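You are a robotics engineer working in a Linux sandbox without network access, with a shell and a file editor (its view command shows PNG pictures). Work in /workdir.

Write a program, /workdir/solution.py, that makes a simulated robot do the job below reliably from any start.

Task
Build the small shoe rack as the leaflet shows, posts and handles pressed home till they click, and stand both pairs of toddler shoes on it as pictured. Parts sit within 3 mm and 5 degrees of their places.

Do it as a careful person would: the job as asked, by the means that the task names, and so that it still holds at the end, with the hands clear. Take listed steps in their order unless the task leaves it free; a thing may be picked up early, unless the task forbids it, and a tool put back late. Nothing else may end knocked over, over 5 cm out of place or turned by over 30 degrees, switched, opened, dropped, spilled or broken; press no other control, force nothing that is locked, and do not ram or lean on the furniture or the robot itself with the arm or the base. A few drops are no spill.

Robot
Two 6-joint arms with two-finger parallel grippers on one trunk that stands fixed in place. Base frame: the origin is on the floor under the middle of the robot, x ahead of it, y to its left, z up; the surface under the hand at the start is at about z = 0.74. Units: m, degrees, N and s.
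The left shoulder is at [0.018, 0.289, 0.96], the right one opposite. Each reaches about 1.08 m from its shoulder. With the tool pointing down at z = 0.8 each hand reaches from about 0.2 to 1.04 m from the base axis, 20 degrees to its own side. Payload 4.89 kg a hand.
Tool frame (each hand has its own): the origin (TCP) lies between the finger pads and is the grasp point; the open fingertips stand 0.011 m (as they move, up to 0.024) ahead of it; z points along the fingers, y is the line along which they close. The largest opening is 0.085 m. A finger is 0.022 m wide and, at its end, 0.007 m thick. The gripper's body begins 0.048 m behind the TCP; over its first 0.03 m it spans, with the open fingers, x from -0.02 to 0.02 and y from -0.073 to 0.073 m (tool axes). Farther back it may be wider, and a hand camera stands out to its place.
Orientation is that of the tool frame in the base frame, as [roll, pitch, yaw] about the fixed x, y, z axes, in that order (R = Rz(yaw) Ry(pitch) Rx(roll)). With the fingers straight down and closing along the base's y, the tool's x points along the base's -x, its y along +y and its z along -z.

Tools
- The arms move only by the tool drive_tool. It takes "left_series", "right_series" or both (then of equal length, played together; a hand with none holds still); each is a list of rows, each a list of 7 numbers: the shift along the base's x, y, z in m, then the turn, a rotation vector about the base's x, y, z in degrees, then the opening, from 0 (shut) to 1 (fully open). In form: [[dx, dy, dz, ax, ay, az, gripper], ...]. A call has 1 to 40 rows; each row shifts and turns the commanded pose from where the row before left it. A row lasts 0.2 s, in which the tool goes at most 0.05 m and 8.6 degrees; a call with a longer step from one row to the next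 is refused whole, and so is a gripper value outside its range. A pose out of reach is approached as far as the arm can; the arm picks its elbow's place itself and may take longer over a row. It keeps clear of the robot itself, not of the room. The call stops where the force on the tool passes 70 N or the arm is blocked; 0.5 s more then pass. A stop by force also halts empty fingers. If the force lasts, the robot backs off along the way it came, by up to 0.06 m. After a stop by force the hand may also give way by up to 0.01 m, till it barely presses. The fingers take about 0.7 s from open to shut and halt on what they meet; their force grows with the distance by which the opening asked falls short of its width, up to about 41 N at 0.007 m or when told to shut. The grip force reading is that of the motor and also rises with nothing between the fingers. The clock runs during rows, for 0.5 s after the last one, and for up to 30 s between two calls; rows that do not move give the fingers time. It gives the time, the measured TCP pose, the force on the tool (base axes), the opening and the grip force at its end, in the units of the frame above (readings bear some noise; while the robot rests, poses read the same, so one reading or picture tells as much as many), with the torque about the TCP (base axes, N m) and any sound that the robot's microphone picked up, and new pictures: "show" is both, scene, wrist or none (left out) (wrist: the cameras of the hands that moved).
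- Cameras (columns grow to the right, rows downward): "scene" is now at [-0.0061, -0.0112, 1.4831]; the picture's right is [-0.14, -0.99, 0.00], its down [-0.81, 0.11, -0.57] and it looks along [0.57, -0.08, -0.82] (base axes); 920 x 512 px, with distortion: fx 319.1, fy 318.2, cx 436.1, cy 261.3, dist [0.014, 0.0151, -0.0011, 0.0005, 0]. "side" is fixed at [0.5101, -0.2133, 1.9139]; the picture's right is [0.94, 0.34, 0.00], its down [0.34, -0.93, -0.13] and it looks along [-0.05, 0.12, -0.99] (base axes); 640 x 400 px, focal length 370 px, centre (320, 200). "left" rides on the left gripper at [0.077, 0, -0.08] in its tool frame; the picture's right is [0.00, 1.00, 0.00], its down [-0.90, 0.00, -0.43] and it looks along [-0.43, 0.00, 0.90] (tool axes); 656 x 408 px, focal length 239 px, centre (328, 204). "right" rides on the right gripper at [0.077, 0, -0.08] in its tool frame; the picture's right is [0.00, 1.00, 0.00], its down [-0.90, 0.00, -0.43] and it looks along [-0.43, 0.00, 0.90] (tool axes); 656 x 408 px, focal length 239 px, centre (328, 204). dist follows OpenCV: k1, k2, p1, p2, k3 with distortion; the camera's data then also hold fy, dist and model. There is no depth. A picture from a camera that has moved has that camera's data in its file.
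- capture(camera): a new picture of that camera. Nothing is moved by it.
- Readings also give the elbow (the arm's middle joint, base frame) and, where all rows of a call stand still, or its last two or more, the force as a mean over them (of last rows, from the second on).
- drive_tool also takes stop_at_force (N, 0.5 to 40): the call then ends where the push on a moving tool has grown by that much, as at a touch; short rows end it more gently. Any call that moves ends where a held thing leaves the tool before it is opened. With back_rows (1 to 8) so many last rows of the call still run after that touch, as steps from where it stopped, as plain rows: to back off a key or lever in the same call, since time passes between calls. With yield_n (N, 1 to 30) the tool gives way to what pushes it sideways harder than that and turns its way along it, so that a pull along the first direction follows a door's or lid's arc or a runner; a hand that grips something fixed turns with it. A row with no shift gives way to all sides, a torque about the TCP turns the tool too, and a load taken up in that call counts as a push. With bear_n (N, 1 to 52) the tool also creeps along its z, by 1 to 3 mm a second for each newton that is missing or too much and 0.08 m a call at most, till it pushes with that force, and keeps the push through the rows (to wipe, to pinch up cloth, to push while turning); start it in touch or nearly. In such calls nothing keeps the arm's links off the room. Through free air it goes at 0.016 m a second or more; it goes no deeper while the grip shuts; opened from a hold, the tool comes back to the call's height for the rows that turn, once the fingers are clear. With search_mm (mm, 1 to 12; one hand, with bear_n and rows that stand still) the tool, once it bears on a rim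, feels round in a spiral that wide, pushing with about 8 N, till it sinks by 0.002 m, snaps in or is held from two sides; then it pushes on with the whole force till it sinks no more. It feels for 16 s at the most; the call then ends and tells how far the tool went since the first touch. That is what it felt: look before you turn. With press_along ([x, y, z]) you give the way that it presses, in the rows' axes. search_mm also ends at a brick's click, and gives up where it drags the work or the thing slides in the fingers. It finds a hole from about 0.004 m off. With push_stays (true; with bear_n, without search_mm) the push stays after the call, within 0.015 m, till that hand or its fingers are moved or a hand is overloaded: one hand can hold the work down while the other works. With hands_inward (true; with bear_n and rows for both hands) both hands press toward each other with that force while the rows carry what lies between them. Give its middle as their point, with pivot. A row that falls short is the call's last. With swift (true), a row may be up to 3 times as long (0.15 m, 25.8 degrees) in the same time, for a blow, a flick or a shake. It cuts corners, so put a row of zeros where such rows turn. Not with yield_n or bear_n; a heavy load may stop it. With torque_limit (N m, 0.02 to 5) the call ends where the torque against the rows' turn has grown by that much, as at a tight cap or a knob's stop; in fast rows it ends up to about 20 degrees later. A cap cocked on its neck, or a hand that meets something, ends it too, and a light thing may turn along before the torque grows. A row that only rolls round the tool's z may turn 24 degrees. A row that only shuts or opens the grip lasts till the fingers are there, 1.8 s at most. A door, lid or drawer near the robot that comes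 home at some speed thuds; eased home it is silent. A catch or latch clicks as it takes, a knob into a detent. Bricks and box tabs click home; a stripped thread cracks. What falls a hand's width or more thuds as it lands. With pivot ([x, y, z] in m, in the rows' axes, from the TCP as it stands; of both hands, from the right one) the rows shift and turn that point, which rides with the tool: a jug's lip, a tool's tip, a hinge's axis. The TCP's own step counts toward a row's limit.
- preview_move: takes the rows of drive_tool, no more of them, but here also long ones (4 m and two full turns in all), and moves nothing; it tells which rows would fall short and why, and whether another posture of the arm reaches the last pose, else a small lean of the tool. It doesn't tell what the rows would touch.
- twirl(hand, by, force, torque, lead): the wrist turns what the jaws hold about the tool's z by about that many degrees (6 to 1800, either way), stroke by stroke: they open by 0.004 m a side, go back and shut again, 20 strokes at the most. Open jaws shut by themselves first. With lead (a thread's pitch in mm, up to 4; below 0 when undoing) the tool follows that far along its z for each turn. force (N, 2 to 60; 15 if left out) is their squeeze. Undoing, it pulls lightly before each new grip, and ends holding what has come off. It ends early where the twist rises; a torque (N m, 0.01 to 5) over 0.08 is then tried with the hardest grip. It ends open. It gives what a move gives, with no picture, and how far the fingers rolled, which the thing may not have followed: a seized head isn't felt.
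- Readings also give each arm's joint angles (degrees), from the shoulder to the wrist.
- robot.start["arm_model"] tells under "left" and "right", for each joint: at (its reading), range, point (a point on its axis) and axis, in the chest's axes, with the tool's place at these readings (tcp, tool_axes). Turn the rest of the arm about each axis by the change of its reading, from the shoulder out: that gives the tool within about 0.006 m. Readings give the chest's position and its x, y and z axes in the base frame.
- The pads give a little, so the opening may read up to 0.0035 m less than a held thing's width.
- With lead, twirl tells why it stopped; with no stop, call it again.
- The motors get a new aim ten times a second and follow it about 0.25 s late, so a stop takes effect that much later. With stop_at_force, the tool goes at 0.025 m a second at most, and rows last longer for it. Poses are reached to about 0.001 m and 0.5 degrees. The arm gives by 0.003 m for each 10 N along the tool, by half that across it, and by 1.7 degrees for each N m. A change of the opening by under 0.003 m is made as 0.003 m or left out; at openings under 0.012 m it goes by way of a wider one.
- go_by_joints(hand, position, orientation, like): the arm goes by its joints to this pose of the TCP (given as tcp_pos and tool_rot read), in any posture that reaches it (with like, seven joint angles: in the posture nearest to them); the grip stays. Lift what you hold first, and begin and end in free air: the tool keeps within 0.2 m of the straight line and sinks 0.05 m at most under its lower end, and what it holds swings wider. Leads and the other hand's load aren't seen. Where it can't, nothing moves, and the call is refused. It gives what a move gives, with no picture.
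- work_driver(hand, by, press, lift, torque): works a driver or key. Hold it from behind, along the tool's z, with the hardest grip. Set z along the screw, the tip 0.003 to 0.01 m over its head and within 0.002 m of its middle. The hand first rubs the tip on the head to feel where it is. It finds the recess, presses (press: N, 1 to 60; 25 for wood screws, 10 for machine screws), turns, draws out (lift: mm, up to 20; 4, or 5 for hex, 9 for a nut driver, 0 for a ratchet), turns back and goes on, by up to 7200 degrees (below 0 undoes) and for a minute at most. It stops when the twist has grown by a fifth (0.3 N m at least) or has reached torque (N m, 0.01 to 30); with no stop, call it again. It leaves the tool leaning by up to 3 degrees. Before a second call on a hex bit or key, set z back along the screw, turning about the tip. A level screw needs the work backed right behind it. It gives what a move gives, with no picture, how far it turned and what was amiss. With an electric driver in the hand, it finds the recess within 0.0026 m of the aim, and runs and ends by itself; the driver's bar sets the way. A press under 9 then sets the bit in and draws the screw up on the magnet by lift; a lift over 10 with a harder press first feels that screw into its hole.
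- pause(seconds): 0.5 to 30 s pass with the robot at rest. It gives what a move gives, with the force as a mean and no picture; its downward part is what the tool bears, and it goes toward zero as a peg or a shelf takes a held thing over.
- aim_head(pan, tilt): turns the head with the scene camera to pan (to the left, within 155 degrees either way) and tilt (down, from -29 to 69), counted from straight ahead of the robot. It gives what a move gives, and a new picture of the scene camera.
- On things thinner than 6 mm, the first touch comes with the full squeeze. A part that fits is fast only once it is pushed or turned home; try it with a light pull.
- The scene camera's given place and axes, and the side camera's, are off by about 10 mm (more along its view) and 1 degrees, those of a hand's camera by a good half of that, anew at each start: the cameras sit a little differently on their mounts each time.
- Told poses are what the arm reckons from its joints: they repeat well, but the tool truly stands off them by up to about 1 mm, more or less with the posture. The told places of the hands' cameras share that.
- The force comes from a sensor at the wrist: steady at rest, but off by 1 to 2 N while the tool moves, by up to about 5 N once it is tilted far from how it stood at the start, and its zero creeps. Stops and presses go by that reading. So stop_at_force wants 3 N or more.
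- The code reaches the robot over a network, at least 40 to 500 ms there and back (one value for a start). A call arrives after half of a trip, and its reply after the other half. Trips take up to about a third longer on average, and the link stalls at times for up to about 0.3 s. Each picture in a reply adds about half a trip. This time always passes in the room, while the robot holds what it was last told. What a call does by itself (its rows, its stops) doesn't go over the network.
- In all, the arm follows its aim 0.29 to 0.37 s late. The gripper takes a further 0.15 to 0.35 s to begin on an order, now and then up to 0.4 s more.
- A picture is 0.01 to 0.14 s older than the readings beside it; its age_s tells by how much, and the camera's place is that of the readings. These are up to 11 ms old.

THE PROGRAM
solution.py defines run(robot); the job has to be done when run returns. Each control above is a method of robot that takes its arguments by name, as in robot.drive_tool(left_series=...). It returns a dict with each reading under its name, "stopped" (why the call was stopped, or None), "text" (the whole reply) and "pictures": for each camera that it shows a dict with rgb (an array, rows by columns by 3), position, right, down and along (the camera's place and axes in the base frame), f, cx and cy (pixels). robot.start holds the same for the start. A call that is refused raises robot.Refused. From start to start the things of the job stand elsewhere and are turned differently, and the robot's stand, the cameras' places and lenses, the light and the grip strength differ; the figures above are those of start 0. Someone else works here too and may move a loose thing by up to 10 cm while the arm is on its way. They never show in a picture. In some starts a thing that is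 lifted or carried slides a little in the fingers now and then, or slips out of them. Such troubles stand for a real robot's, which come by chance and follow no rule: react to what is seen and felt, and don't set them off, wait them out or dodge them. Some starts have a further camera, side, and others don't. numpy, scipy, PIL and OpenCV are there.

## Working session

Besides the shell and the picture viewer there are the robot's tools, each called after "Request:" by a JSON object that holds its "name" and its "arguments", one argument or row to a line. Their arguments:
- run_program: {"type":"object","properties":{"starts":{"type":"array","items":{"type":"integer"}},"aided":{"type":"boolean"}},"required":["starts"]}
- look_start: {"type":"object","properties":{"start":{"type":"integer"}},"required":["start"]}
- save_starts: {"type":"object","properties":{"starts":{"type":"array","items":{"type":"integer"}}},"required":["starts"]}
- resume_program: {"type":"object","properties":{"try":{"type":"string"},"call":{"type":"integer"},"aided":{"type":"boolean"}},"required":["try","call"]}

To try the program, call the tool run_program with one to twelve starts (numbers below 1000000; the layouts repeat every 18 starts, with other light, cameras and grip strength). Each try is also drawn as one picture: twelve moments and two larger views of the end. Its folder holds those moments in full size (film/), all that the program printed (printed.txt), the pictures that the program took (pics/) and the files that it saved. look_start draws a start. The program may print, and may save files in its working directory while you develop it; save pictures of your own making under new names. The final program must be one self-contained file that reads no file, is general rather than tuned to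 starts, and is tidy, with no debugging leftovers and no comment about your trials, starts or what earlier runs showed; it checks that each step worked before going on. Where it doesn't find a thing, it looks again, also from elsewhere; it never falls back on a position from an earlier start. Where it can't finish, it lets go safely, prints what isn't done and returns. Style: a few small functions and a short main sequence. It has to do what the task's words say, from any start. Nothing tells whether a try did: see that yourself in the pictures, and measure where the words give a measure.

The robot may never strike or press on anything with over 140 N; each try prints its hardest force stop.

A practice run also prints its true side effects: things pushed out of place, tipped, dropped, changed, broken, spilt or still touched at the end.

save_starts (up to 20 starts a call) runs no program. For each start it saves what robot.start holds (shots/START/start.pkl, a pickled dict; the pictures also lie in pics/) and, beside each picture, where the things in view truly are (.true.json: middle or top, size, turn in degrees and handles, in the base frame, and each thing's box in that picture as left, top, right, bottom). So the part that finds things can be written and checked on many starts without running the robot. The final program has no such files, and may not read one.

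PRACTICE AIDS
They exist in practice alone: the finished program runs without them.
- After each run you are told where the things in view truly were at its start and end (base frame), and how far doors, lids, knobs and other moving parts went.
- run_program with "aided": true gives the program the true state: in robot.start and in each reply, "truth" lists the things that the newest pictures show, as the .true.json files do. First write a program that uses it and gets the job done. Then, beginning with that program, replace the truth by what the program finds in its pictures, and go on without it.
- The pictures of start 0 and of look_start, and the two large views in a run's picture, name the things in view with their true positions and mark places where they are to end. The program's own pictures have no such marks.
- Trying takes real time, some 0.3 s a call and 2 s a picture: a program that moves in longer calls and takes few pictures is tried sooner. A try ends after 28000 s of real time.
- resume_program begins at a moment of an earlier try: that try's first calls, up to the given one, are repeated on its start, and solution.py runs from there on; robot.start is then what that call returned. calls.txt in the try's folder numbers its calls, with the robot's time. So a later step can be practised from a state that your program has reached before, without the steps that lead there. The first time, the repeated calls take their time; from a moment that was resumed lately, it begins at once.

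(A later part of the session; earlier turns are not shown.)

Request:
{"name": "run_program", "arguments": {
  "starts": [0,1,2,3,4,5,7,8,12,13,15,16],
  "aided": true
}}

```text
start 0: the program crashed; ended at 126 s after 44 calls; force stops 0; side effects: none; picture: runs/011_start0/film.png
truly, at the start (base frame, m): bottom tier middle [0.638, -0.065, 0.767], turned -90.0 degrees; end rail middle [0.46, 0.021, 0.773], turned 100.0 degrees; end rail middle [0.453, 0.118, 0.773], turned -90.0 degrees; shelf rod middle [0.548, -0.316, 0.763], turned 0.0 degrees; shelf rod middle [0.548, -0.358, 0.763], turned 0.0 degrees; shelf rod middle [0.548, -0.4, 0.763], turned 0.0 degrees; shelf rod middle [0.548, -0.442, 0.763], turned 0.0 degrees; shelf rod middle [0.548, -0.484, 0.763], turned 0.0 degrees; left pink toddler shoe middle [0.638, 0.21, 0.783], turned 4.0 degrees; right pink toddler shoe middle [0.434, 0.355, 0.783], turned 170.0 degrees; left teal toddler shoe middle [0.657, 0.396, 0.781], turned 30.0 degrees; right teal toddler shoe middle [0.404, 0.201, 0.783], turned 21.0 degrees; rack post middle [0.412, -0.029, 0.812], turned -90.0 degrees; rack post middle [0.484, -0.029, 0.812], turned -90.0 degrees; rack post middle [0.412, -0.101, 0.812], turned -90.0 degrees; rack post middle [0.484, -0.101, 0.812], turned -90.0 degrees
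truly, at the end (base frame, m): bottom tier middle [0.638, -0.065, 0.767], turned -90.0 degrees; end rail middle [0.46, 0.021, 0.773], turned 100.0 degrees; end rail middle [0.453, 0.118, 0.773], turned -90.0 degrees; shelf rod middle [0.548, -0.316, 0.763], turned 0.0 degrees; shelf rod middle [0.548, -0.358, 0.763], turned 0.0 degrees; shelf rod middle [0.548, -0.4, 0.763], turned 0.0 degrees; shelf rod middle [0.548, -0.442, 0.763], turned 0.0 degrees; shelf rod middle [0.548, -0.484, 0.763], turned 0.0 degrees; left pink toddler shoe middle [0.638, 0.21, 0.783], turned 4.0 degrees; right pink toddler shoe middle [0.434, 0.355, 0.783], turned 169.0 degrees; left teal toddler shoe middle [0.657, 0.396, 0.781], turned 30.0 degrees; right teal toddler shoe middle [0.404, 0.201, 0.783], turned 21.0 degrees; rack post middle [0.412, -0.029, 0.812], turned -90.0 degrees; rack post middle [0.698, 0.1, 0.824], turned -88.0 degrees; rack post middle [0.412, -0.101, 0.812], turned -90.0 degrees; rack post middle [0.484, -0.101, 0.812], turned -90.0 degrees
Traceback (most recent call last):
  File "solution.py", line 1193, in run
    try: _run(robot)
         ~~~~^^^^^^^
  File "solution.py", line 1124, in run
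    work_through(bench, todo)
    ~~~~~~~~~~~~^^^^^^^^^^^^^
  File "solution.py", line 1116, in work_through
    fit(bench, *todo[0])
    ~~~^^^^^^^^^^^^^^^^^
  File "solution.py", line 1092, in fit
    if bring(bench, part, move, place):
       ~~~~~^^^^^^^^^^^^^^^^^^^^^^^^^^
  File "solution.py", line 1067, in bring
    put_in(bench, part, move.goal)
    ~~~~~~^^^^^^^^^^^^^^^^^^^^^^^^
  File "solution.py", line 1028, in put_in
    return let_go(arm)
  File "solution.py", line 1001, in let_go
    arm.move(away, *[up(away, 0.05)] * (angle(-UP, away[:3, 2]) > 45), pace=0.4)
                    ~~~~~~~~~~~~~~~~~^~~~~~~~~~~~~~~~~~~~~~~~~~~~~~~~
TypeError: can't multiply sequence by non-int of type 'numpy.bool'

start 1: the program crashed; ended at 113 s after 44 calls; force stops 0; side effects: none; picture: runs/011_start1/film.png
truly, at the start (base frame, m): bottom tier middle [0.715, -0.055, 0.767], turned -91.0 degrees; end rail middle [0.503, 0.1, 0.773], turned -90.0 degrees; end rail middle [0.503, 0.168, 0.773], turned -90.0 degrees; shelf rod middle [0.598, -0.266, 0.763], turned 0.0 degrees; shelf rod middle [0.598, -0.308, 0.763], turned 0.0 degrees; shelf rod middle [0.598, -0.35, 0.763], turned 0.0 degrees; shelf rod middle [0.598, -0.392, 0.763], turned 0.0 degrees; shelf rod middle [0.598, -0.434, 0.763], turned 0.0 degrees; left pink toddler shoe middle [0.688, 0.26, 0.783], turned 4.0 degrees; right pink toddler shoe middle [0.466, 0.35, 0.783], turned 8.0 degrees; left teal toddler shoe middle [0.702, 0.446, 0.781], turned 14.0 degrees; right teal toddler shoe middle [0.513, 0.261, 0.783], turned 7.0 degrees; rack post middle [0.462, 0.021, 0.812], turned -90.0 degrees; rack post middle [0.534, 0.021, 0.812], turned -90.0 degrees; rack post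 middle [0.462, -0.051, 0.812], turned -90.0 degrees; rack post middle [0.534, -0.051, 0.812], turned -90.0 degrees
truly, at the end (base frame, m): bottom tier middle [0.715, -0.055, 0.767], turned -91.0 degrees; end rail middle [0.503, 0.1, 0.773], turned -90.0 degrees; end rail middle [0.503, 0.168, 0.773], turned -90.0 degrees; shelf rod middle [0.598, -0.266, 0.763], turned 0.0 degrees; shelf rod middle [0.598, -0.308, 0.763], turned 0.0 degrees; shelf rod middle [0.598, -0.35, 0.763], turned 0.0 degrees; shelf rod middle [0.598, -0.392, 0.763], turned 0.0 degrees; shelf rod middle [0.598, -0.434, 0.763], turned 0.0 degrees; left pink toddler shoe middle [0.688, 0.26, 0.783], turned 4.0 degrees; right pink toddler shoe middle [0.466, 0.35, 0.783], turned 8.0 degrees; left teal toddler shoe middle [0.702, 0.446, 0.781], turned 13.0 degrees; right teal toddler shoe middle [0.513, 0.261, 0.783], turned 7.0 degrees; rack post middle [0.462, 0.021, 0.812], turned -90.0 degrees; rack post middle [0.779, 0.109, 0.824], turned -94.0 degrees; rack post middle [0.462, -0.051, 0.812], turned -90.0 degrees; rack post middle [0.534, -0.051, 0.812], turned -90.0 degrees
Traceback (most recent call last):
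  File "solution.py", line 1193, in run
    try: _run(robot)
         ~~~~^^^^^^^
  File "solution.py", line 1124, in run
    work_through(bench, todo)
    ~~~~~~~~~~~~^^^^^^^^^^^^^
  File "solution.py", line 1116, in work_through
    fit(bench, *todo[0])
    ~~~^^^^^^^^^^^^^^^^^
  File "solution.py", line 1092, in fit
    if bring(bench, part, move, place):
       ~~~~~^^^^^^^^^^^^^^^^^^^^^^^^^^
  File "solution.py", line 1067, in bring
    put_in(bench, part, move.goal)
    ~~~~~~^^^^^^^^^^^^^^^^^^^^^^^^
  File "solution.py", line 1028, in put_in
    return let_go(arm)
  File "solution.py", line 1001, in let_go
    arm.move(away, *[up(away, 0.05)] * (angle(-UP, away[:3, 2]) > 45), pace=0.4)
                    ~~~~~~~~~~~~~~~~~^~~~~~~~~~~~~~~~~~~~~~~~~~~~~~~~
TypeError: can't multiply sequence by non-int of type 'numpy.bool'

start 2: the program crashed; ended at 123 s after 44 calls; force stops 0; side effects: none; picture: runs/011_start2/film.png
truly, at the start (base frame, m): bottom tier middle [0.588, -0.065, 0.767], turned -90.0 degrees; end rail middle [0.403, 0.05, 0.773], turned -90.0 degrees; end rail middle [0.403, 0.118, 0.773], turned -90.0 degrees; shelf rod middle [0.498, -0.316, 0.763], turned 0.0 degrees; shelf rod middle [0.498, -0.358, 0.763], turned 0.0 degrees; shelf rod middle [0.498, -0.4, 0.763], turned 0.0 degrees; shelf rod middle [0.498, -0.442, 0.763], turned 0.0 degrees; shelf rod middle [0.498, -0.484, 0.763], turned 0.0 degrees; left pink toddler shoe middle [0.588, 0.21, 0.783], turned 4.0 degrees; right pink toddler shoe middle [0.424, 0.341, 0.783], turned -80.0 degrees; left teal toddler shoe middle [0.624, 0.406, 0.78], turned -100.0 degrees; right teal toddler shoe middle [0.405, 0.219, 0.783], turned 7.0 degrees; rack post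 middle [0.362, -0.029, 0.812], turned -90.0 degrees; rack post middle [0.434, -0.029, 0.812], turned -90.0 degrees; rack post middle [0.362, -0.101, 0.812], turned -90.0 degrees; rack post middle [0.434, -0.101, 0.812], turned -90.0 degrees
truly, at the end (base frame, m): bottom tier middle [0.588, -0.065, 0.767], turned -90.0 degrees; end rail middle [0.403, 0.05, 0.773], turned -90.0 degrees; end rail middle [0.403, 0.118, 0.773], turned -90.0 degrees; shelf rod middle [0.498, -0.316, 0.763], turned 0.0 degrees; shelf rod middle [0.498, -0.358, 0.763], turned 0.0 degrees; shelf rod middle [0.498, -0.4, 0.763], turned 0.0 degrees; shelf rod middle [0.498, -0.442, 0.763], turned 0.0 degrees; shelf rod middle [0.498, -0.484, 0.763], turned 0.0 degrees; left pink toddler shoe middle [0.588, 0.21, 0.783], turned 4.0 degrees; right pink toddler shoe middle [0.424, 0.341, 0.783], turned -80.0 degrees; left teal toddler shoe middle [0.624, 0.406, 0.78], turned -100.0 degrees; right teal toddler shoe middle [0.405, 0.219, 0.783], turned 7.0 degrees; rack post middle [0.362, -0.029, 0.812], turned -90.0 degrees; rack post middle [0.648, 0.1, 0.824], turned -87.0 degrees; rack post middle [0.362, -0.101, 0.812], turned -90.0 degrees; rack post middle [0.434, -0.101, 0.812], turned -90.0 degrees
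Traceback (most recent call last):
  File "solution.py", line 1193, in run
    try: _run(robot)
         ~~~~^^^^^^^
  File "solution.py", line 1124, in run
    work_through(bench, todo)
    ~~~~~~~~~~~~^^^^^^^^^^^^^
  File "solution.py", line 1116, in work_through
    fit(bench, *todo[0])
    ~~~^^^^^^^^^^^^^^^^^
  File "solution.py", line 1092, in fit
    if bring(bench, part, move, place):
       ~~~~~^^^^^^^^^^^^^^^^^^^^^^^^^^
  File "solution.py", line 1067, in bring
    put_in(bench, part, move.goal)
    ~~~~~~^^^^^^^^^^^^^^^^^^^^^^^^
  File "solution.py", line 1028, in put_in
    return let_go(arm)
  File "solution.py", line 1001, in let_go
    arm.move(away, *[up(away, 0.05)] * (angle(-UP, away[:3, 2]) > 45), pace=0.4)
                    ~~~~~~~~~~~~~~~~~^~~~~~~~~~~~~~~~~~~~~~~~~~~~~~~~
TypeError: can't multiply sequence by non-int of type 'numpy.bool'

start 3: the program crashed; ended at 132 s after 45 calls; force stops 0; side effects: none; picture: runs/011_start3/film.png
truly, at the start (base frame, m): bottom tier middle [0.638, -0.065, 0.767], turned -90.0 degrees; end rail middle [0.453, 0.05, 0.773], turned -90.0 degrees; end rail middle [0.437, 0.118, 0.773], turned -113.0 degrees; shelf rod middle [0.548, -0.316, 0.763], turned 0.0 degrees; shelf rod middle [0.548, -0.358, 0.763], turned 0.0 degrees; shelf rod middle [0.548, -0.4, 0.763], turned 0.0 degrees; shelf rod middle [0.548, -0.442, 0.763], turned 0.0 degrees; shelf rod middle [0.548, -0.484, 0.763], turned 0.0 degrees; left pink toddler shoe middle [0.638, 0.21, 0.783], turned 4.0 degrees; right pink toddler shoe middle [0.416, 0.329, 0.783], turned 155.0 degrees; left teal toddler shoe middle [0.602, 0.413, 0.778], turned -20.0 degrees; right teal toddler shoe middle [0.416, 0.212,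 0.783], turned -174.0 degrees; rack post middle [0.412, -0.029, 0.812], turned -90.0 degrees; rack post middle [0.484, -0.029, 0.812], turned -90.0 degrees; rack post middle [0.412, -0.101, 0.812], turned -90.0 degrees; rack post middle [0.484, -0.101, 0.812], turned -90.0 degrees
truly, at the end (base frame, m): bottom tier middle [0.638, -0.065, 0.767], turned -90.0 degrees; end rail middle [0.453, 0.05, 0.773], turned -90.0 degrees; end rail middle [0.437, 0.118, 0.773], turned -113.0 degrees; shelf rod middle [0.548, -0.316, 0.763], turned 0.0 degrees; shelf rod middle [0.548, -0.358, 0.763], turned 0.0 degrees; shelf rod middle [0.548, -0.4, 0.763], turned 0.0 degrees; shelf rod middle [0.548, -0.442, 0.763], turned 0.0 degrees; shelf rod middle [0.548, -0.484, 0.763], turned 0.0 degrees; left pink toddler shoe middle [0.638, 0.21, 0.783], turned 4.0 degrees; right pink toddler shoe middle [0.416, 0.329, 0.783], turned 155.0 degrees; left teal toddler shoe middle [0.602, 0.413, 0.778], turned -20.0 degrees; right teal toddler shoe middle [0.416, 0.212, 0.783], turned -174.0 degrees; rack post middle [0.698, 0.1, 0.824], turned -78.0 degrees; rack post middle [0.484, -0.029, 0.812], turned -90.0 degrees; rack post middle [0.412, -0.101, 0.812], turned -90.0 degrees; rack post middle [0.484, -0.101, 0.812], turned -90.0 degrees
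Traceback (most recent call last):
  File "solution.py", line 1193, in run
    try: _run(robot)
         ~~~~^^^^^^^
  File "solution.py", line 1124, in run
    work_through(bench, todo)
    ~~~~~~~~~~~~^^^^^^^^^^^^^
  File "solution.py", line 1116, in work_through
    fit(bench, *todo[0])
    ~~~^^^^^^^^^^^^^^^^^
  File "solution.py", line 1092, in fit
    if bring(bench, part, move, place):
       ~~~~~^^^^^^^^^^^^^^^^^^^^^^^^^^
  File "solution.py", line 1067, in bring
    put_in(bench, part, move.goal)
    ~~~~~~^^^^^^^^^^^^^^^^^^^^^^^^
  File "solution.py", line 1028, in put_in
    return let_go(arm)
  File "solution.py", line 1001, in let_go
    arm.move(away, *[up(away, 0.05)] * (angle(-UP, away[:3, 2]) > 45), pace=0.4)
                    ~~~~~~~~~~~~~~~~~^~~~~~~~~~~~~~~~~~~~~~~~~~~~~~~~
TypeError: can't multiply sequence by non-int of type 'numpy.bool'

start 4: the program crashed; ended at 129 s after 44 calls; force stops 0; side effects: none; picture: runs/011_start4/film.png
truly, at the start (base frame, m): bottom tier middle [0.588, 0.035, 0.767], turned -90.0 degrees; end rail middle [0.365, 0.156, 0.773], turned -76.0 degrees; end rail middle [0.418, 0.235, 0.773], turned -99.0 degrees; shelf rod middle [0.498, -0.216, 0.763], turned 0.0 degrees; shelf rod middle [0.498, -0.258, 0.763], turned 0.0 degrees; shelf rod middle [0.498, -0.3, 0.763], turned 0.0 degrees; shelf rod middle [0.498, -0.342, 0.763], turned 0.0 degrees; shelf rod middle [0.498, -0.384, 0.763], turned 0.0 degrees; left pink toddler shoe middle [0.588, 0.31, 0.783], turned 4.0 degrees; right pink toddler shoe middle [0.419, 0.463, 0.783], turned 131.0 degrees; left teal toddler shoe middle [0.618, 0.442, 0.783], turned -132.0 degrees; right teal toddler shoe middle [0.405, 0.317,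 0.783], turned 174.0 degrees; rack post middle [0.362, 0.071, 0.812], turned -90.0 degrees; rack post middle [0.434, 0.071, 0.812], turned -90.0 degrees; rack post middle [0.362, -0.001, 0.812], turned -90.0 degrees; rack post middle [0.434, -0.001, 0.812], turned -90.0 degrees
truly, at the end (base frame, m): bottom tier middle [0.588, 0.035, 0.767], turned -90.0 degrees; end rail middle [0.365, 0.156, 0.773], turned -76.0 degrees; end rail middle [0.418, 0.235, 0.773], turned -99.0 degrees; shelf rod middle [0.498, -0.216, 0.763], turned 0.0 degrees; shelf rod middle [0.498, -0.258, 0.763], turned 0.0 degrees; shelf rod middle [0.498, -0.3, 0.763], turned 0.0 degrees; shelf rod middle [0.498, -0.342, 0.763], turned 0.0 degrees; shelf rod middle [0.498, -0.384, 0.763], turned 0.0 degrees; left pink toddler shoe middle [0.588, 0.31, 0.783], turned 4.0 degrees; right pink toddler shoe middle [0.419, 0.463, 0.783], turned 131.0 degrees; left teal toddler shoe middle [0.618, 0.442, 0.783], turned -132.0 degrees; right teal toddler shoe middle [0.405, 0.317, 0.783], turned 173.0 degrees; rack post middle [0.362, 0.071, 0.812], turned -90.0 degrees; rack post middle [0.648, 0.2, 0.824], turned -91.0 degrees; rack post middle [0.362, -0.001, 0.812], turned -90.0 degrees; rack post middle [0.434, -0.001, 0.812], turned -90.0 degrees
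Traceback (most recent call last):
  File "solution.py", line 1193, in run
    try: _run(robot)
         ~~~~^^^^^^^
  File "solution.py", line 1124, in run
    work_through(bench, todo)
    ~~~~~~~~~~~~^^^^^^^^^^^^^
  File "solution.py", line 1116, in work_through
    fit(bench, *todo[0])
    ~~~^^^^^^^^^^^^^^^^^
  File "solution.py", line 1092, in fit
    if bring(bench, part, move, place):
       ~~~~~^^^^^^^^^^^^^^^^^^^^^^^^^^
  File "solution.py", line 1067, in bring
    put_in(bench, part, move.goal)
    ~~~~~~^^^^^^^^^^^^^^^^^^^^^^^^
  File "solution.py", line 1028, in put_in
    return let_go(arm)
  File "solution.py", line 1001, in let_go
    arm.move(away, *[up(away, 0.05)] * (angle(-UP, away[:3, 2]) > 45), pace=0.4)
                    ~~~~~~~~~~~~~~~~~^~~~~~~~~~~~~~~~~~~~~~~~~~~~~~~~
TypeError: can't multiply sequence by non-int of type 'numpy.bool'

start 5: the program crashed; ended at 123 s after 44 calls; force stops 0; side effects: none; picture: runs/011_start5/film.png
truly, at the start (base frame, m): bottom tier middle [0.692, -0.009, 0.767], turned -91.0 degrees; end rail middle [0.469, 0.12, 0.773], turned -91.0 degrees; end rail middle [0.51, 0.177, 0.773], turned -91.0 degrees; shelf rod middle [0.597, -0.259, 0.763], turned -1.0 degrees; shelf rod middle [0.597, -0.301, 0.763], turned -1.0 degrees; shelf rod middle [0.596, -0.343, 0.763], turned -1.0 degrees; shelf rod middle [0.595, -0.385, 0.763], turned -1.0 degrees; shelf rod middle [0.595, -0.427, 0.763], turned -1.0 degrees; left pink toddler shoe middle [0.697, 0.265, 0.783], turned 3.0 degrees; right pink toddler shoe middle [0.494, 0.411, 0.783], turned -87.0 degrees; left teal toddler shoe middle [0.742, 0.418, 0.783], turned 22.0 degrees; right teal toddler shoe middle [0.522, 0.269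, 0.783], turned 6.0 degrees; rack post middle [0.466, 0.031, 0.812], turned -91.0 degrees; rack post middle [0.538, 0.029, 0.812], turned -91.0 degrees; rack post middle [0.465, -0.041, 0.812], turned -91.0 degrees; rack post middle [0.537, -0.043, 0.812], turned -91.0 degrees
truly, at the end (base frame, m): bottom tier middle [0.692, -0.009, 0.767], turned -91.0 degrees; end rail middle [0.469, 0.12, 0.773], turned -91.0 degrees; end rail middle [0.51, 0.177, 0.773], turned -91.0 degrees; shelf rod middle [0.597, -0.259, 0.763], turned -1.0 degrees; shelf rod middle [0.597, -0.301, 0.763], turned -1.0 degrees; shelf rod middle [0.596, -0.343, 0.763], turned -1.0 degrees; shelf rod middle [0.595, -0.385, 0.763], turned -1.0 degrees; shelf rod middle [0.595, -0.427, 0.763], turned -1.0 degrees; left pink toddler shoe middle [0.697, 0.265, 0.783], turned 3.0 degrees; right pink toddler shoe middle [0.494, 0.411, 0.783], turned -87.0 degrees; left teal toddler shoe middle [0.742, 0.418, 0.783], turned 22.0 degrees; right teal toddler shoe middle [0.522, 0.269, 0.783], turned 6.0 degrees; rack post middle [0.466, 0.031, 0.812], turned -91.0 degrees; rack post middle [0.755, 0.155, 0.824], turned -93.0 degrees; rack post middle [0.465, -0.041, 0.812], turned -91.0 degrees; rack post middle [0.537, -0.043, 0.812], turned -91.0 degrees
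Traceback (most recent call last):
  File "solution.py", line 1193, in run
    try: _run(robot)
         ~~~~^^^^^^^
  File "solution.py", line 1124, in run
    work_through(bench, todo)
    ~~~~~~~~~~~~^^^^^^^^^^^^^
  File "solution.py", line 1116, in work_through
    fit(bench, *todo[0])
    ~~~^^^^^^^^^^^^^^^^^
  File "solution.py", line 1092, in fit
    if bring(bench, part, move, place):
       ~~~~~^^^^^^^^^^^^^^^^^^^^^^^^^^
  File "solution.py", line 1067, in bring
    put_in(bench, part, move.goal)
    ~~~~~~^^^^^^^^^^^^^^^^^^^^^^^^
  File "solution.py", line 1028, in put_in
    return let_go(arm)
  File "solution.py", line 1001, in let_go
    arm.move(away, *[up(away, 0.05)] * (angle(-UP, away[:3, 2]) > 45), pace=0.4)
                    ~~~~~~~~~~~~~~~~~^~~~~~~~~~~~~~~~~~~~~~~~~~~~~~~~
TypeError: can't multiply sequence by non-int of type 'numpy.bool'

start 7: the program crashed; ended at 129 s after 44 calls; force stops 0; side effects: none; picture: runs/011_start7/film.png
truly, at the start (base frame, m): bottom tier middle [0.543, -0.052, 0.767], turned -89.0 degrees; end rail middle [0.357, 0.06, 0.773], turned -89.0 degrees; end rail middle [0.356, 0.128, 0.773], turned -89.0 degrees; shelf rod middle [0.457, -0.304, 0.763], turned 1.0 degrees; shelf rod middle [0.457, -0.346, 0.763], turned 1.0 degrees; shelf rod middle [0.458, -0.388, 0.763], turned 1.0 degrees; shelf rod middle [0.458, -0.43, 0.763], turned 1.0 degrees; shelf rod middle [0.459, -0.472, 0.763], turned 1.0 degrees; left pink toddler shoe middle [0.539, 0.222, 0.783], turned 5.0 degrees; right pink toddler shoe middle [0.358, 0.356, 0.783], turned -134.0 degrees; left teal toddler shoe middle [0.588, 0.363, 0.783], turned 7.0 degrees; right teal toddler shoe middle [0.364, 0.221,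 0.783], turned 8.0 degrees; rack post middle [0.317, -0.019, 0.812], turned -89.0 degrees; rack post middle [0.389, -0.018, 0.812], turned -89.0 degrees; rack post middle [0.318, -0.091, 0.812], turned -89.0 degrees; rack post middle [0.39, -0.09, 0.812], turned -89.0 degrees
truly, at the end (base frame, m): bottom tier middle [0.543, -0.052, 0.767], turned -89.0 degrees; end rail middle [0.357, 0.06, 0.773], turned -89.0 degrees; end rail middle [0.356, 0.128, 0.773], turned -89.0 degrees; shelf rod middle [0.457, -0.304, 0.763], turned 1.0 degrees; shelf rod middle [0.457, -0.346, 0.763], turned 1.0 degrees; shelf rod middle [0.458, -0.388, 0.763], turned 1.0 degrees; shelf rod middle [0.458, -0.43, 0.763], turned 1.0 degrees; shelf rod middle [0.459, -0.472, 0.763], turned 1.0 degrees; left pink toddler shoe middle [0.539, 0.222, 0.783], turned 5.0 degrees; right pink toddler shoe middle [0.358, 0.356, 0.783], turned -134.0 degrees; left teal toddler shoe middle [0.588, 0.363, 0.783], turned 7.0 degrees; right teal toddler shoe middle [0.364, 0.221, 0.783], turned 8.0 degrees; rack post middle [0.317, -0.019, 0.812], turned -89.0 degrees; rack post middle [0.601, 0.114, 0.824], turned -88.0 degrees; rack post middle [0.318, -0.091, 0.812], turned -89.0 degrees; rack post middle [0.39, -0.09, 0.812], turned -89.0 degrees
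Traceback (most recent call last):
  File "solution.py", line 1193, in run
    try: _run(robot)
         ~~~~^^^^^^^
  File "solution.py", line 1124, in run
    work_through(bench, todo)
    ~~~~~~~~~~~~^^^^^^^^^^^^^
  File "solution.py", line 1116, in work_through
    fit(bench, *todo[0])
    ~~~^^^^^^^^^^^^^^^^^
  File "solution.py", line 1092, in fit
    if bring(bench, part, move, place):
       ~~~~~^^^^^^^^^^^^^^^^^^^^^^^^^^
  File "solution.py", line 1067, in bring
    put_in(bench, part, move.goal)
    ~~~~~~^^^^^^^^^^^^^^^^^^^^^^^^
  File "solution.py", line 1028, in put_in
    return let_go(arm)
  File "solution.py", line 1001, in let_go
    arm.move(away, *[up(away, 0.05)] * (angle(-UP, away[:3, 2]) > 45), pace=0.4)
                    ~~~~~~~~~~~~~~~~~^~~~~~~~~~~~~~~~~~~~~~~~~~~~~~~~
TypeError: can't multiply sequence by non-int of type 'numpy.bool'

start 8: the program crashed; ended at 115 s after 44 calls; force stops 0; side effects: none; picture: runs/011_start8/film.png
truly, at the start (base frame, m): bottom tier middle [0.688, 0.035, 0.767], turned -90.0 degrees; end rail middle [0.503, 0.15, 0.773], turned -90.0 degrees; end rail middle [0.472, 0.209, 0.773], turned 107.0 degrees; shelf rod middle [0.598, -0.216, 0.763], turned 0.0 degrees; shelf rod middle [0.598, -0.258, 0.763], turned 0.0 degrees; shelf rod middle [0.598, -0.3, 0.763], turned 0.0 degrees; shelf rod middle [0.598, -0.342, 0.763], turned 0.0 degrees; shelf rod middle [0.598, -0.384, 0.763], turned 0.0 degrees; left pink toddler shoe middle [0.688, 0.31, 0.783], turned 4.0 degrees; right pink toddler shoe middle [0.473, 0.445, 0.783], turned 114.0 degrees; left teal toddler shoe middle [0.693, 0.447, 0.783], turned 179.0 degrees; right teal toddler shoe middle [0.513, 0.31, 0.783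], turned 7.0 degrees; rack post middle [0.462, 0.071, 0.812], turned -90.0 degrees; rack post middle [0.534, 0.071, 0.812], turned -90.0 degrees; rack post middle [0.462, -0.001, 0.812], turned -90.0 degrees; rack post middle [0.534, -0.001, 0.812], turned -90.0 degrees
truly, at the end (base frame, m): bottom tier middle [0.688, 0.035, 0.767], turned -90.0 degrees; end rail middle [0.503, 0.15, 0.773], turned -90.0 degrees; end rail middle [0.472, 0.209, 0.773], turned 107.0 degrees; shelf rod middle [0.598, -0.216, 0.763], turned 0.0 degrees; shelf rod middle [0.598, -0.258, 0.763], turned 0.0 degrees; shelf rod middle [0.598, -0.3, 0.763], turned 0.0 degrees; shelf rod middle [0.598, -0.342, 0.763], turned 0.0 degrees; shelf rod middle [0.598, -0.384, 0.763], turned 0.0 degrees; left pink toddler shoe middle [0.688, 0.31, 0.783], turned 4.0 degrees; right pink toddler shoe middle [0.473, 0.445, 0.783], turned 114.0 degrees; left teal toddler shoe middle [0.693, 0.447, 0.783], turned 179.0 degrees; right teal toddler shoe middle [0.513, 0.31, 0.783], turned 7.0 degrees; rack post middle [0.462, 0.071, 0.812], turned -90.0 degrees; rack post middle [0.748, 0.2, 0.824], turned -99.0 degrees; rack post middle [0.462, -0.001, 0.812], turned -90.0 degrees; rack post middle [0.534, -0.001, 0.812], turned -90.0 degrees
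Traceback (most recent call last):
  File "solution.py", line 1193, in run
    try: _run(robot)
         ~~~~^^^^^^^
  File "solution.py", line 1124, in run
    work_through(bench, todo)
    ~~~~~~~~~~~~^^^^^^^^^^^^^
  File "solution.py", line 1116, in work_through
    fit(bench, *todo[0])
    ~~~^^^^^^^^^^^^^^^^^
  File "solution.py", line 1092, in fit
    if bring(bench, part, move, place):
       ~~~~~^^^^^^^^^^^^^^^^^^^^^^^^^^
  File "solution.py", line 1067, in bring
    put_in(bench, part, move.goal)
    ~~~~~~^^^^^^^^^^^^^^^^^^^^^^^^
  File "solution.py", line 1028, in put_in
    return let_go(arm)
  File "solution.py", line 1001, in let_go
    arm.move(away, *[up(away, 0.05)] * (angle(-UP, away[:3, 2]) > 45), pace=0.4)
                    ~~~~~~~~~~~~~~~~~^~~~~~~~~~~~~~~~~~~~~~~~~~~~~~~~
TypeError: can't multiply sequence by non-int of type 'numpy.bool'

start 12: the program crashed; ended at 131 s after 44 calls; force stops 0; side effects: none; picture: runs/011_start12/film.png
truly, at the start (base frame, m): bottom tier middle [0.641, 0.041, 0.767], turned -90.0 degrees; end rail middle [0.441, 0.132, 0.773], turned -72.0 degrees; end rail middle [0.456, 0.223, 0.773], turned -90.0 degrees; shelf rod middle [0.552, -0.211, 0.763], turned 0.0 degrees; shelf rod middle [0.552, -0.253, 0.763], turned 0.0 degrees; shelf rod middle [0.552, -0.295, 0.763], turned 0.0 degrees; shelf rod middle [0.552, -0.337, 0.763], turned 0.0 degrees; shelf rod middle [0.552, -0.379, 0.763], turned 0.0 degrees; left pink toddler shoe middle [0.641, 0.315, 0.783], turned 4.0 degrees; right pink toddler shoe middle [0.438, 0.496, 0.783], turned 68.0 degrees; left teal toddler shoe middle [0.634, 0.517, 0.779], turned 99.0 degrees; right teal toddler shoe middle [0.416, 0.33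, 0.783], turned 179.0 degrees; rack post middle [0.415, 0.076, 0.812], turned -90.0 degrees; rack post middle [0.487, 0.076, 0.812], turned -90.0 degrees; rack post middle [0.415, 0.004, 0.812], turned -90.0 degrees; rack post middle [0.487, 0.004, 0.812], turned -90.0 degrees
truly, at the end (base frame, m): bottom tier middle [0.642, 0.041, 0.767], turned -90.0 degrees; end rail middle [0.441, 0.132, 0.773], turned -72.0 degrees; end rail middle [0.456, 0.223, 0.773], turned -90.0 degrees; shelf rod middle [0.552, -0.211, 0.763], turned 0.0 degrees; shelf rod middle [0.552, -0.253, 0.763], turned 0.0 degrees; shelf rod middle [0.552, -0.295, 0.763], turned 0.0 degrees; shelf rod middle [0.552, -0.337, 0.763], turned 0.0 degrees; shelf rod middle [0.552, -0.379, 0.763], turned 0.0 degrees; left pink toddler shoe middle [0.641, 0.315, 0.783], turned 4.0 degrees; right pink toddler shoe middle [0.438, 0.498, 0.782], turned 73.0 degrees; left teal toddler shoe middle [0.635, 0.518, 0.779], turned 98.0 degrees; right teal toddler shoe middle [0.416, 0.33, 0.783], turned 179.0 degrees; rack post middle [0.415, 0.076, 0.812], turned -90.0 degrees; rack post middle [0.702, 0.206, 0.824], turned -91.0 degrees; rack post middle [0.415, 0.004, 0.812], turned -90.0 degrees; rack post middle [0.487, 0.004, 0.812], turned -90.0 degrees
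Traceback (most recent call last):
  File "solution.py", line 1193, in run
    try: _run(robot)
         ~~~~^^^^^^^
  File "solution.py", line 1124, in run
    work_through(bench, todo)
    ~~~~~~~~~~~~^^^^^^^^^^^^^
  File "solution.py", line 1116, in work_through
    fit(bench, *todo[0])
    ~~~^^^^^^^^^^^^^^^^^
  File "solution.py", line 1092, in fit
    if bring(bench, part, move, place):
       ~~~~~^^^^^^^^^^^^^^^^^^^^^^^^^^
  File "solution.py", line 1067, in bring
    put_in(bench, part, move.goal)
    ~~~~~~^^^^^^^^^^^^^^^^^^^^^^^^
  File "solution.py", line 1028, in put_in
    return let_go(arm)
  File "solution.py", line 1001, in let_go
    arm.move(away, *[up(away, 0.05)] * (angle(-UP, away[:3, 2]) > 45), pace=0.4)
                    ~~~~~~~~~~~~~~~~~^~~~~~~~~~~~~~~~~~~~~~~~~~~~~~~~
TypeError: can't multiply sequence by non-int of type 'numpy.bool'

start 13: the program crashed; ended at 131 s after 45 calls; force stops 0; side effects: none; picture: runs/011_start13/film.png
truly, at the start (base frame, m): bottom tier middle [0.543, -0.087, 0.767], turned -89.0 degrees; end rail middle [0.366, -0.006, 0.773], turned 94.0 degrees; end rail middle [0.357, 0.094, 0.773], turned -89.0 degrees; shelf rod middle [0.456, -0.339, 0.763], turned 1.0 degrees; shelf rod middle [0.456, -0.381, 0.763], turned 1.0 degrees; shelf rod middle [0.457, -0.423, 0.763], turned 1.0 degrees; shelf rod middle [0.457, -0.465, 0.763], turned 1.0 degrees; shelf rod middle [0.458, -0.507, 0.763], turned 1.0 degrees; left pink toddler shoe middle [0.424, 0.389, 0.778], turned -180.0 degrees; right pink toddler shoe middle [0.365, 0.287, 0.783], turned -5.0 degrees; left teal toddler shoe middle [0.516, 0.237, 0.783], turned 117.0 degrees; right teal toddler shoe middle [0.348,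 0.18, 0.783], turned 161.0 degrees; rack post middle [0.317, -0.053, 0.812], turned -89.0 degrees; rack post middle [0.389, -0.052, 0.812], turned -89.0 degrees; rack post middle [0.318, -0.125, 0.812], turned -89.0 degrees; rack post middle [0.39, -0.124, 0.812], turned -89.0 degrees
truly, at the end (base frame, m): bottom tier middle [0.544, -0.087, 0.767], turned -89.0 degrees; end rail middle [0.366, -0.006, 0.773], turned 94.0 degrees; end rail middle [0.357, 0.094, 0.773], turned -89.0 degrees; shelf rod middle [0.456, -0.339, 0.763], turned 1.0 degrees; shelf rod middle [0.457, -0.381, 0.763], turned 1.0 degrees; shelf rod middle [0.457, -0.423, 0.763], turned 1.0 degrees; shelf rod middle [0.457, -0.465, 0.763], turned 1.0 degrees; shelf rod middle [0.458, -0.507, 0.763], turned 1.0 degrees; left pink toddler shoe middle [0.424, 0.389, 0.778], turned -180.0 degrees; right pink toddler shoe middle [0.365, 0.287, 0.783], turned -5.0 degrees; left teal toddler shoe middle [0.516, 0.237, 0.783], turned 117.0 degrees; right teal toddler shoe middle [0.348, 0.18, 0.783], turned 161.0 degrees; rack post middle [0.317, -0.053, 0.812], turned -89.0 degrees; rack post middle [0.602, 0.079, 0.824], turned -88.0 degrees; rack post middle [0.318, -0.125, 0.812], turned -89.0 degrees; rack post middle [0.39, -0.124, 0.812], turned -89.0 degrees
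Traceback (most recent call last):
  File "solution.py", line 1193, in run
    try: _run(robot)
         ~~~~^^^^^^^
  File "solution.py", line 1124, in run
    work_through(bench, todo)
    ~~~~~~~~~~~~^^^^^^^^^^^^^
  File "solution.py", line 1116, in work_through
    fit(bench, *todo[0])
    ~~~^^^^^^^^^^^^^^^^^
  File "solution.py", line 1092, in fit
    if bring(bench, part, move, place):
       ~~~~~^^^^^^^^^^^^^^^^^^^^^^^^^^
  File "solution.py", line 1067, in bring
    put_in(bench, part, move.goal)
    ~~~~~~^^^^^^^^^^^^^^^^^^^^^^^^
  File "solution.py", line 1028, in put_in
    return let_go(arm)
  File "solution.py", line 1001, in let_go
    arm.move(away, *[up(away, 0.05)] * (angle(-UP, away[:3, 2]) > 45), pace=0.4)
                    ~~~~~~~~~~~~~~~~~^~~~~~~~~~~~~~~~~~~~~~~~~~~~~~~~
TypeError: can't multiply sequence by non-int of type 'numpy.bool'

start 15: the program crashed; ended at 119 s after 44 calls; force stops 0; side effects: none; picture: runs/011_start15/film.png
truly, at the start (base frame, m): bottom tier middle [0.739, 0.05, 0.767], turned -89.0 degrees; end rail middle [0.553, 0.163, 0.773], turned -89.0 degrees; end rail middle [0.552, 0.231, 0.773], turned -89.0 degrees; shelf rod middle [0.652, -0.202, 0.763], turned 1.0 degrees; shelf rod middle [0.653, -0.244, 0.763], turned 1.0 degrees; shelf rod middle [0.653, -0.286, 0.763], turned 1.0 degrees; shelf rod middle [0.654, -0.328, 0.763], turned 1.0 degrees; shelf rod middle [0.654, -0.37, 0.763], turned 1.0 degrees; left pink toddler shoe middle [0.736, 0.325, 0.783], turned 5.0 degrees; right pink toddler shoe middle [0.493, 0.48, 0.783], turned 35.0 degrees; left teal toddler shoe middle [0.771, 0.516, 0.78], turned 88.0 degrees; right teal toddler shoe middle [0.56, 0.324, 0.783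], turned 8.0 degrees; rack post middle [0.513, 0.084, 0.812], turned -89.0 degrees; rack post middle [0.585, 0.085, 0.812], turned -89.0 degrees; rack post middle [0.513, 0.012, 0.812], turned -89.0 degrees; rack post middle [0.585, 0.013, 0.812], turned -89.0 degrees
truly, at the end (base frame, m): bottom tier middle [0.739, 0.05, 0.767], turned -89.0 degrees; end rail middle [0.553, 0.163, 0.773], turned -89.0 degrees; end rail middle [0.552, 0.231, 0.773], turned -89.0 degrees; shelf rod middle [0.652, -0.202, 0.763], turned 1.0 degrees; shelf rod middle [0.653, -0.244, 0.763], turned 1.0 degrees; shelf rod middle [0.653, -0.286, 0.763], turned 1.0 degrees; shelf rod middle [0.654, -0.328, 0.763], turned 1.0 degrees; shelf rod middle [0.654, -0.37, 0.763], turned 1.0 degrees; left pink toddler shoe middle [0.736, 0.325, 0.783], turned 5.0 degrees; right pink toddler shoe middle [0.493, 0.48, 0.783], turned 35.0 degrees; left teal toddler shoe middle [0.77, 0.519, 0.78], turned 88.0 degrees; right teal toddler shoe middle [0.56, 0.324, 0.783], turned 8.0 degrees; rack post middle [0.513, 0.084, 0.812], turned -89.0 degrees; rack post middle [0.797, 0.216, 0.824], turned -88.0 degrees; rack post middle [0.513, 0.012, 0.812], turned -89.0 degrees; rack post middle [0.585, 0.013, 0.812], turned -89.0 degrees
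Traceback (most recent call last):
  File "solution.py", line 1193, in run
    try: _run(robot)
         ~~~~^^^^^^^
  File "solution.py", line 1124, in run
    work_through(bench, todo)
    ~~~~~~~~~~~~^^^^^^^^^^^^^
  File "solution.py", line 1116, in work_through
    fit(bench, *todo[0])
    ~~~^^^^^^^^^^^^^^^^^
  File "solution.py", line 1092, in fit
    if bring(bench, part, move, place):
       ~~~~~^^^^^^^^^^^^^^^^^^^^^^^^^^
  File "solution.py", line 1067, in bring
    put_in(bench, part, move.goal)
    ~~~~~~^^^^^^^^^^^^^^^^^^^^^^^^
  File "solution.py", line 1028, in put_in
    return let_go(arm)
  File "solution.py", line 1001, in let_go
    arm.move(away, *[up(away, 0.05)] * (angle(-UP, away[:3, 2]) > 45), pace=0.4)
                    ~~~~~~~~~~~~~~~~~^~~~~~~~~~~~~~~~~~~~~~~~~~~~~~~~
TypeError: can't multiply sequence by non-int of type 'numpy.bool'

start 16: the program crashed; ended at 135 s after 44 calls; force stops 0; side effects: none; picture: runs/011_start16/film.png
truly, at the start (base frame, m): bottom tier middle [0.685, 0.037, 0.767], turned -89.0 degrees; end rail middle [0.484, 0.162, 0.773], turned 90.0 degrees; end rail middle [0.498, 0.217, 0.773], turned -89.0 degrees; shelf rod middle [0.599, -0.216, 0.763], turned 1.0 degrees; shelf rod middle [0.599, -0.258, 0.763], turned 1.0 degrees; shelf rod middle [0.6, -0.3, 0.763], turned 1.0 degrees; shelf rod middle [0.6, -0.342, 0.763], turned 1.0 degrees; shelf rod middle [0.601, -0.384, 0.763], turned 1.0 degrees; left pink toddler shoe middle [0.682, 0.311, 0.783], turned 5.0 degrees; right pink toddler shoe middle [0.479, 0.461, 0.783], turned -110.0 degrees; left teal toddler shoe middle [0.665, 0.461, 0.783], turned -24.0 degrees; right teal toddler shoe middle [0.507, 0.31, 0.783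], turned 8.0 degrees; rack post middle [0.459, 0.07, 0.812], turned -89.0 degrees; rack post middle [0.531, 0.071, 0.812], turned -89.0 degrees; rack post middle [0.46, -0.002, 0.812], turned -89.0 degrees; rack post middle [0.532, -0.001, 0.812], turned -89.0 degrees
truly, at the end (base frame, m): bottom tier middle [0.685, 0.037, 0.767], turned -89.0 degrees; end rail middle [0.484, 0.162, 0.773], turned 90.0 degrees; end rail middle [0.498, 0.217, 0.773], turned -89.0 degrees; shelf rod middle [0.599, -0.216, 0.763], turned 1.0 degrees; shelf rod middle [0.599, -0.258, 0.763], turned 1.0 degrees; shelf rod middle [0.6, -0.3, 0.763], turned 1.0 degrees; shelf rod middle [0.6, -0.342, 0.763], turned 1.0 degrees; shelf rod middle [0.601, -0.384, 0.763], turned 1.0 degrees; left pink toddler shoe middle [0.682, 0.311, 0.783], turned 5.0 degrees; right pink toddler shoe middle [0.479, 0.461, 0.783], turned -110.0 degrees; left teal toddler shoe middle [0.665, 0.461, 0.783], turned -24.0 degrees; right teal toddler shoe middle [0.507, 0.31, 0.783], turned 8.0 degrees; rack post middle [0.459, 0.07, 0.812], turned -89.0 degrees; rack post middle [0.743, 0.202, 0.824], turned -87.0 degrees; rack post middle [0.46, -0.002, 0.812], turned -89.0 degrees; rack post middle [0.532, -0.001, 0.812], turned -89.0 degrees
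Traceback (most recent call last):
  File "solution.py", line 1193, in run
    try: _run(robot)
         ~~~~^^^^^^^
  File "solution.py", line 1124, in run
    work_through(bench, todo)
    ~~~~~~~~~~~~^^^^^^^^^^^^^
  File "solution.py", line 1116, in work_through
    fit(bench, *todo[0])
    ~~~^^^^^^^^^^^^^^^^^
  File "solution.py", line 1092, in fit
    if bring(bench, part, move, place):
       ~~~~~^^^^^^^^^^^^^^^^^^^^^^^^^^
  File "solution.py", line 1067, in bring
    put_in(bench, part, move.goal)
    ~~~~~~^^^^^^^^^^^^^^^^^^^^^^^^
  File "solution.py", line 1028, in put_in
    return let_go(arm)
  File "solution.py", line 1001, in let_go
    arm.move(away, *[up(away, 0.05)] * (angle(-UP, away[:3, 2]) > 45), pace=0.4)
                    ~~~~~~~~~~~~~~~~~^~~~~~~~~~~~~~~~~~~~~~~~~~~~~~~~
TypeError: can't multiply sequence by non-int of type 'numpy.bool'
```

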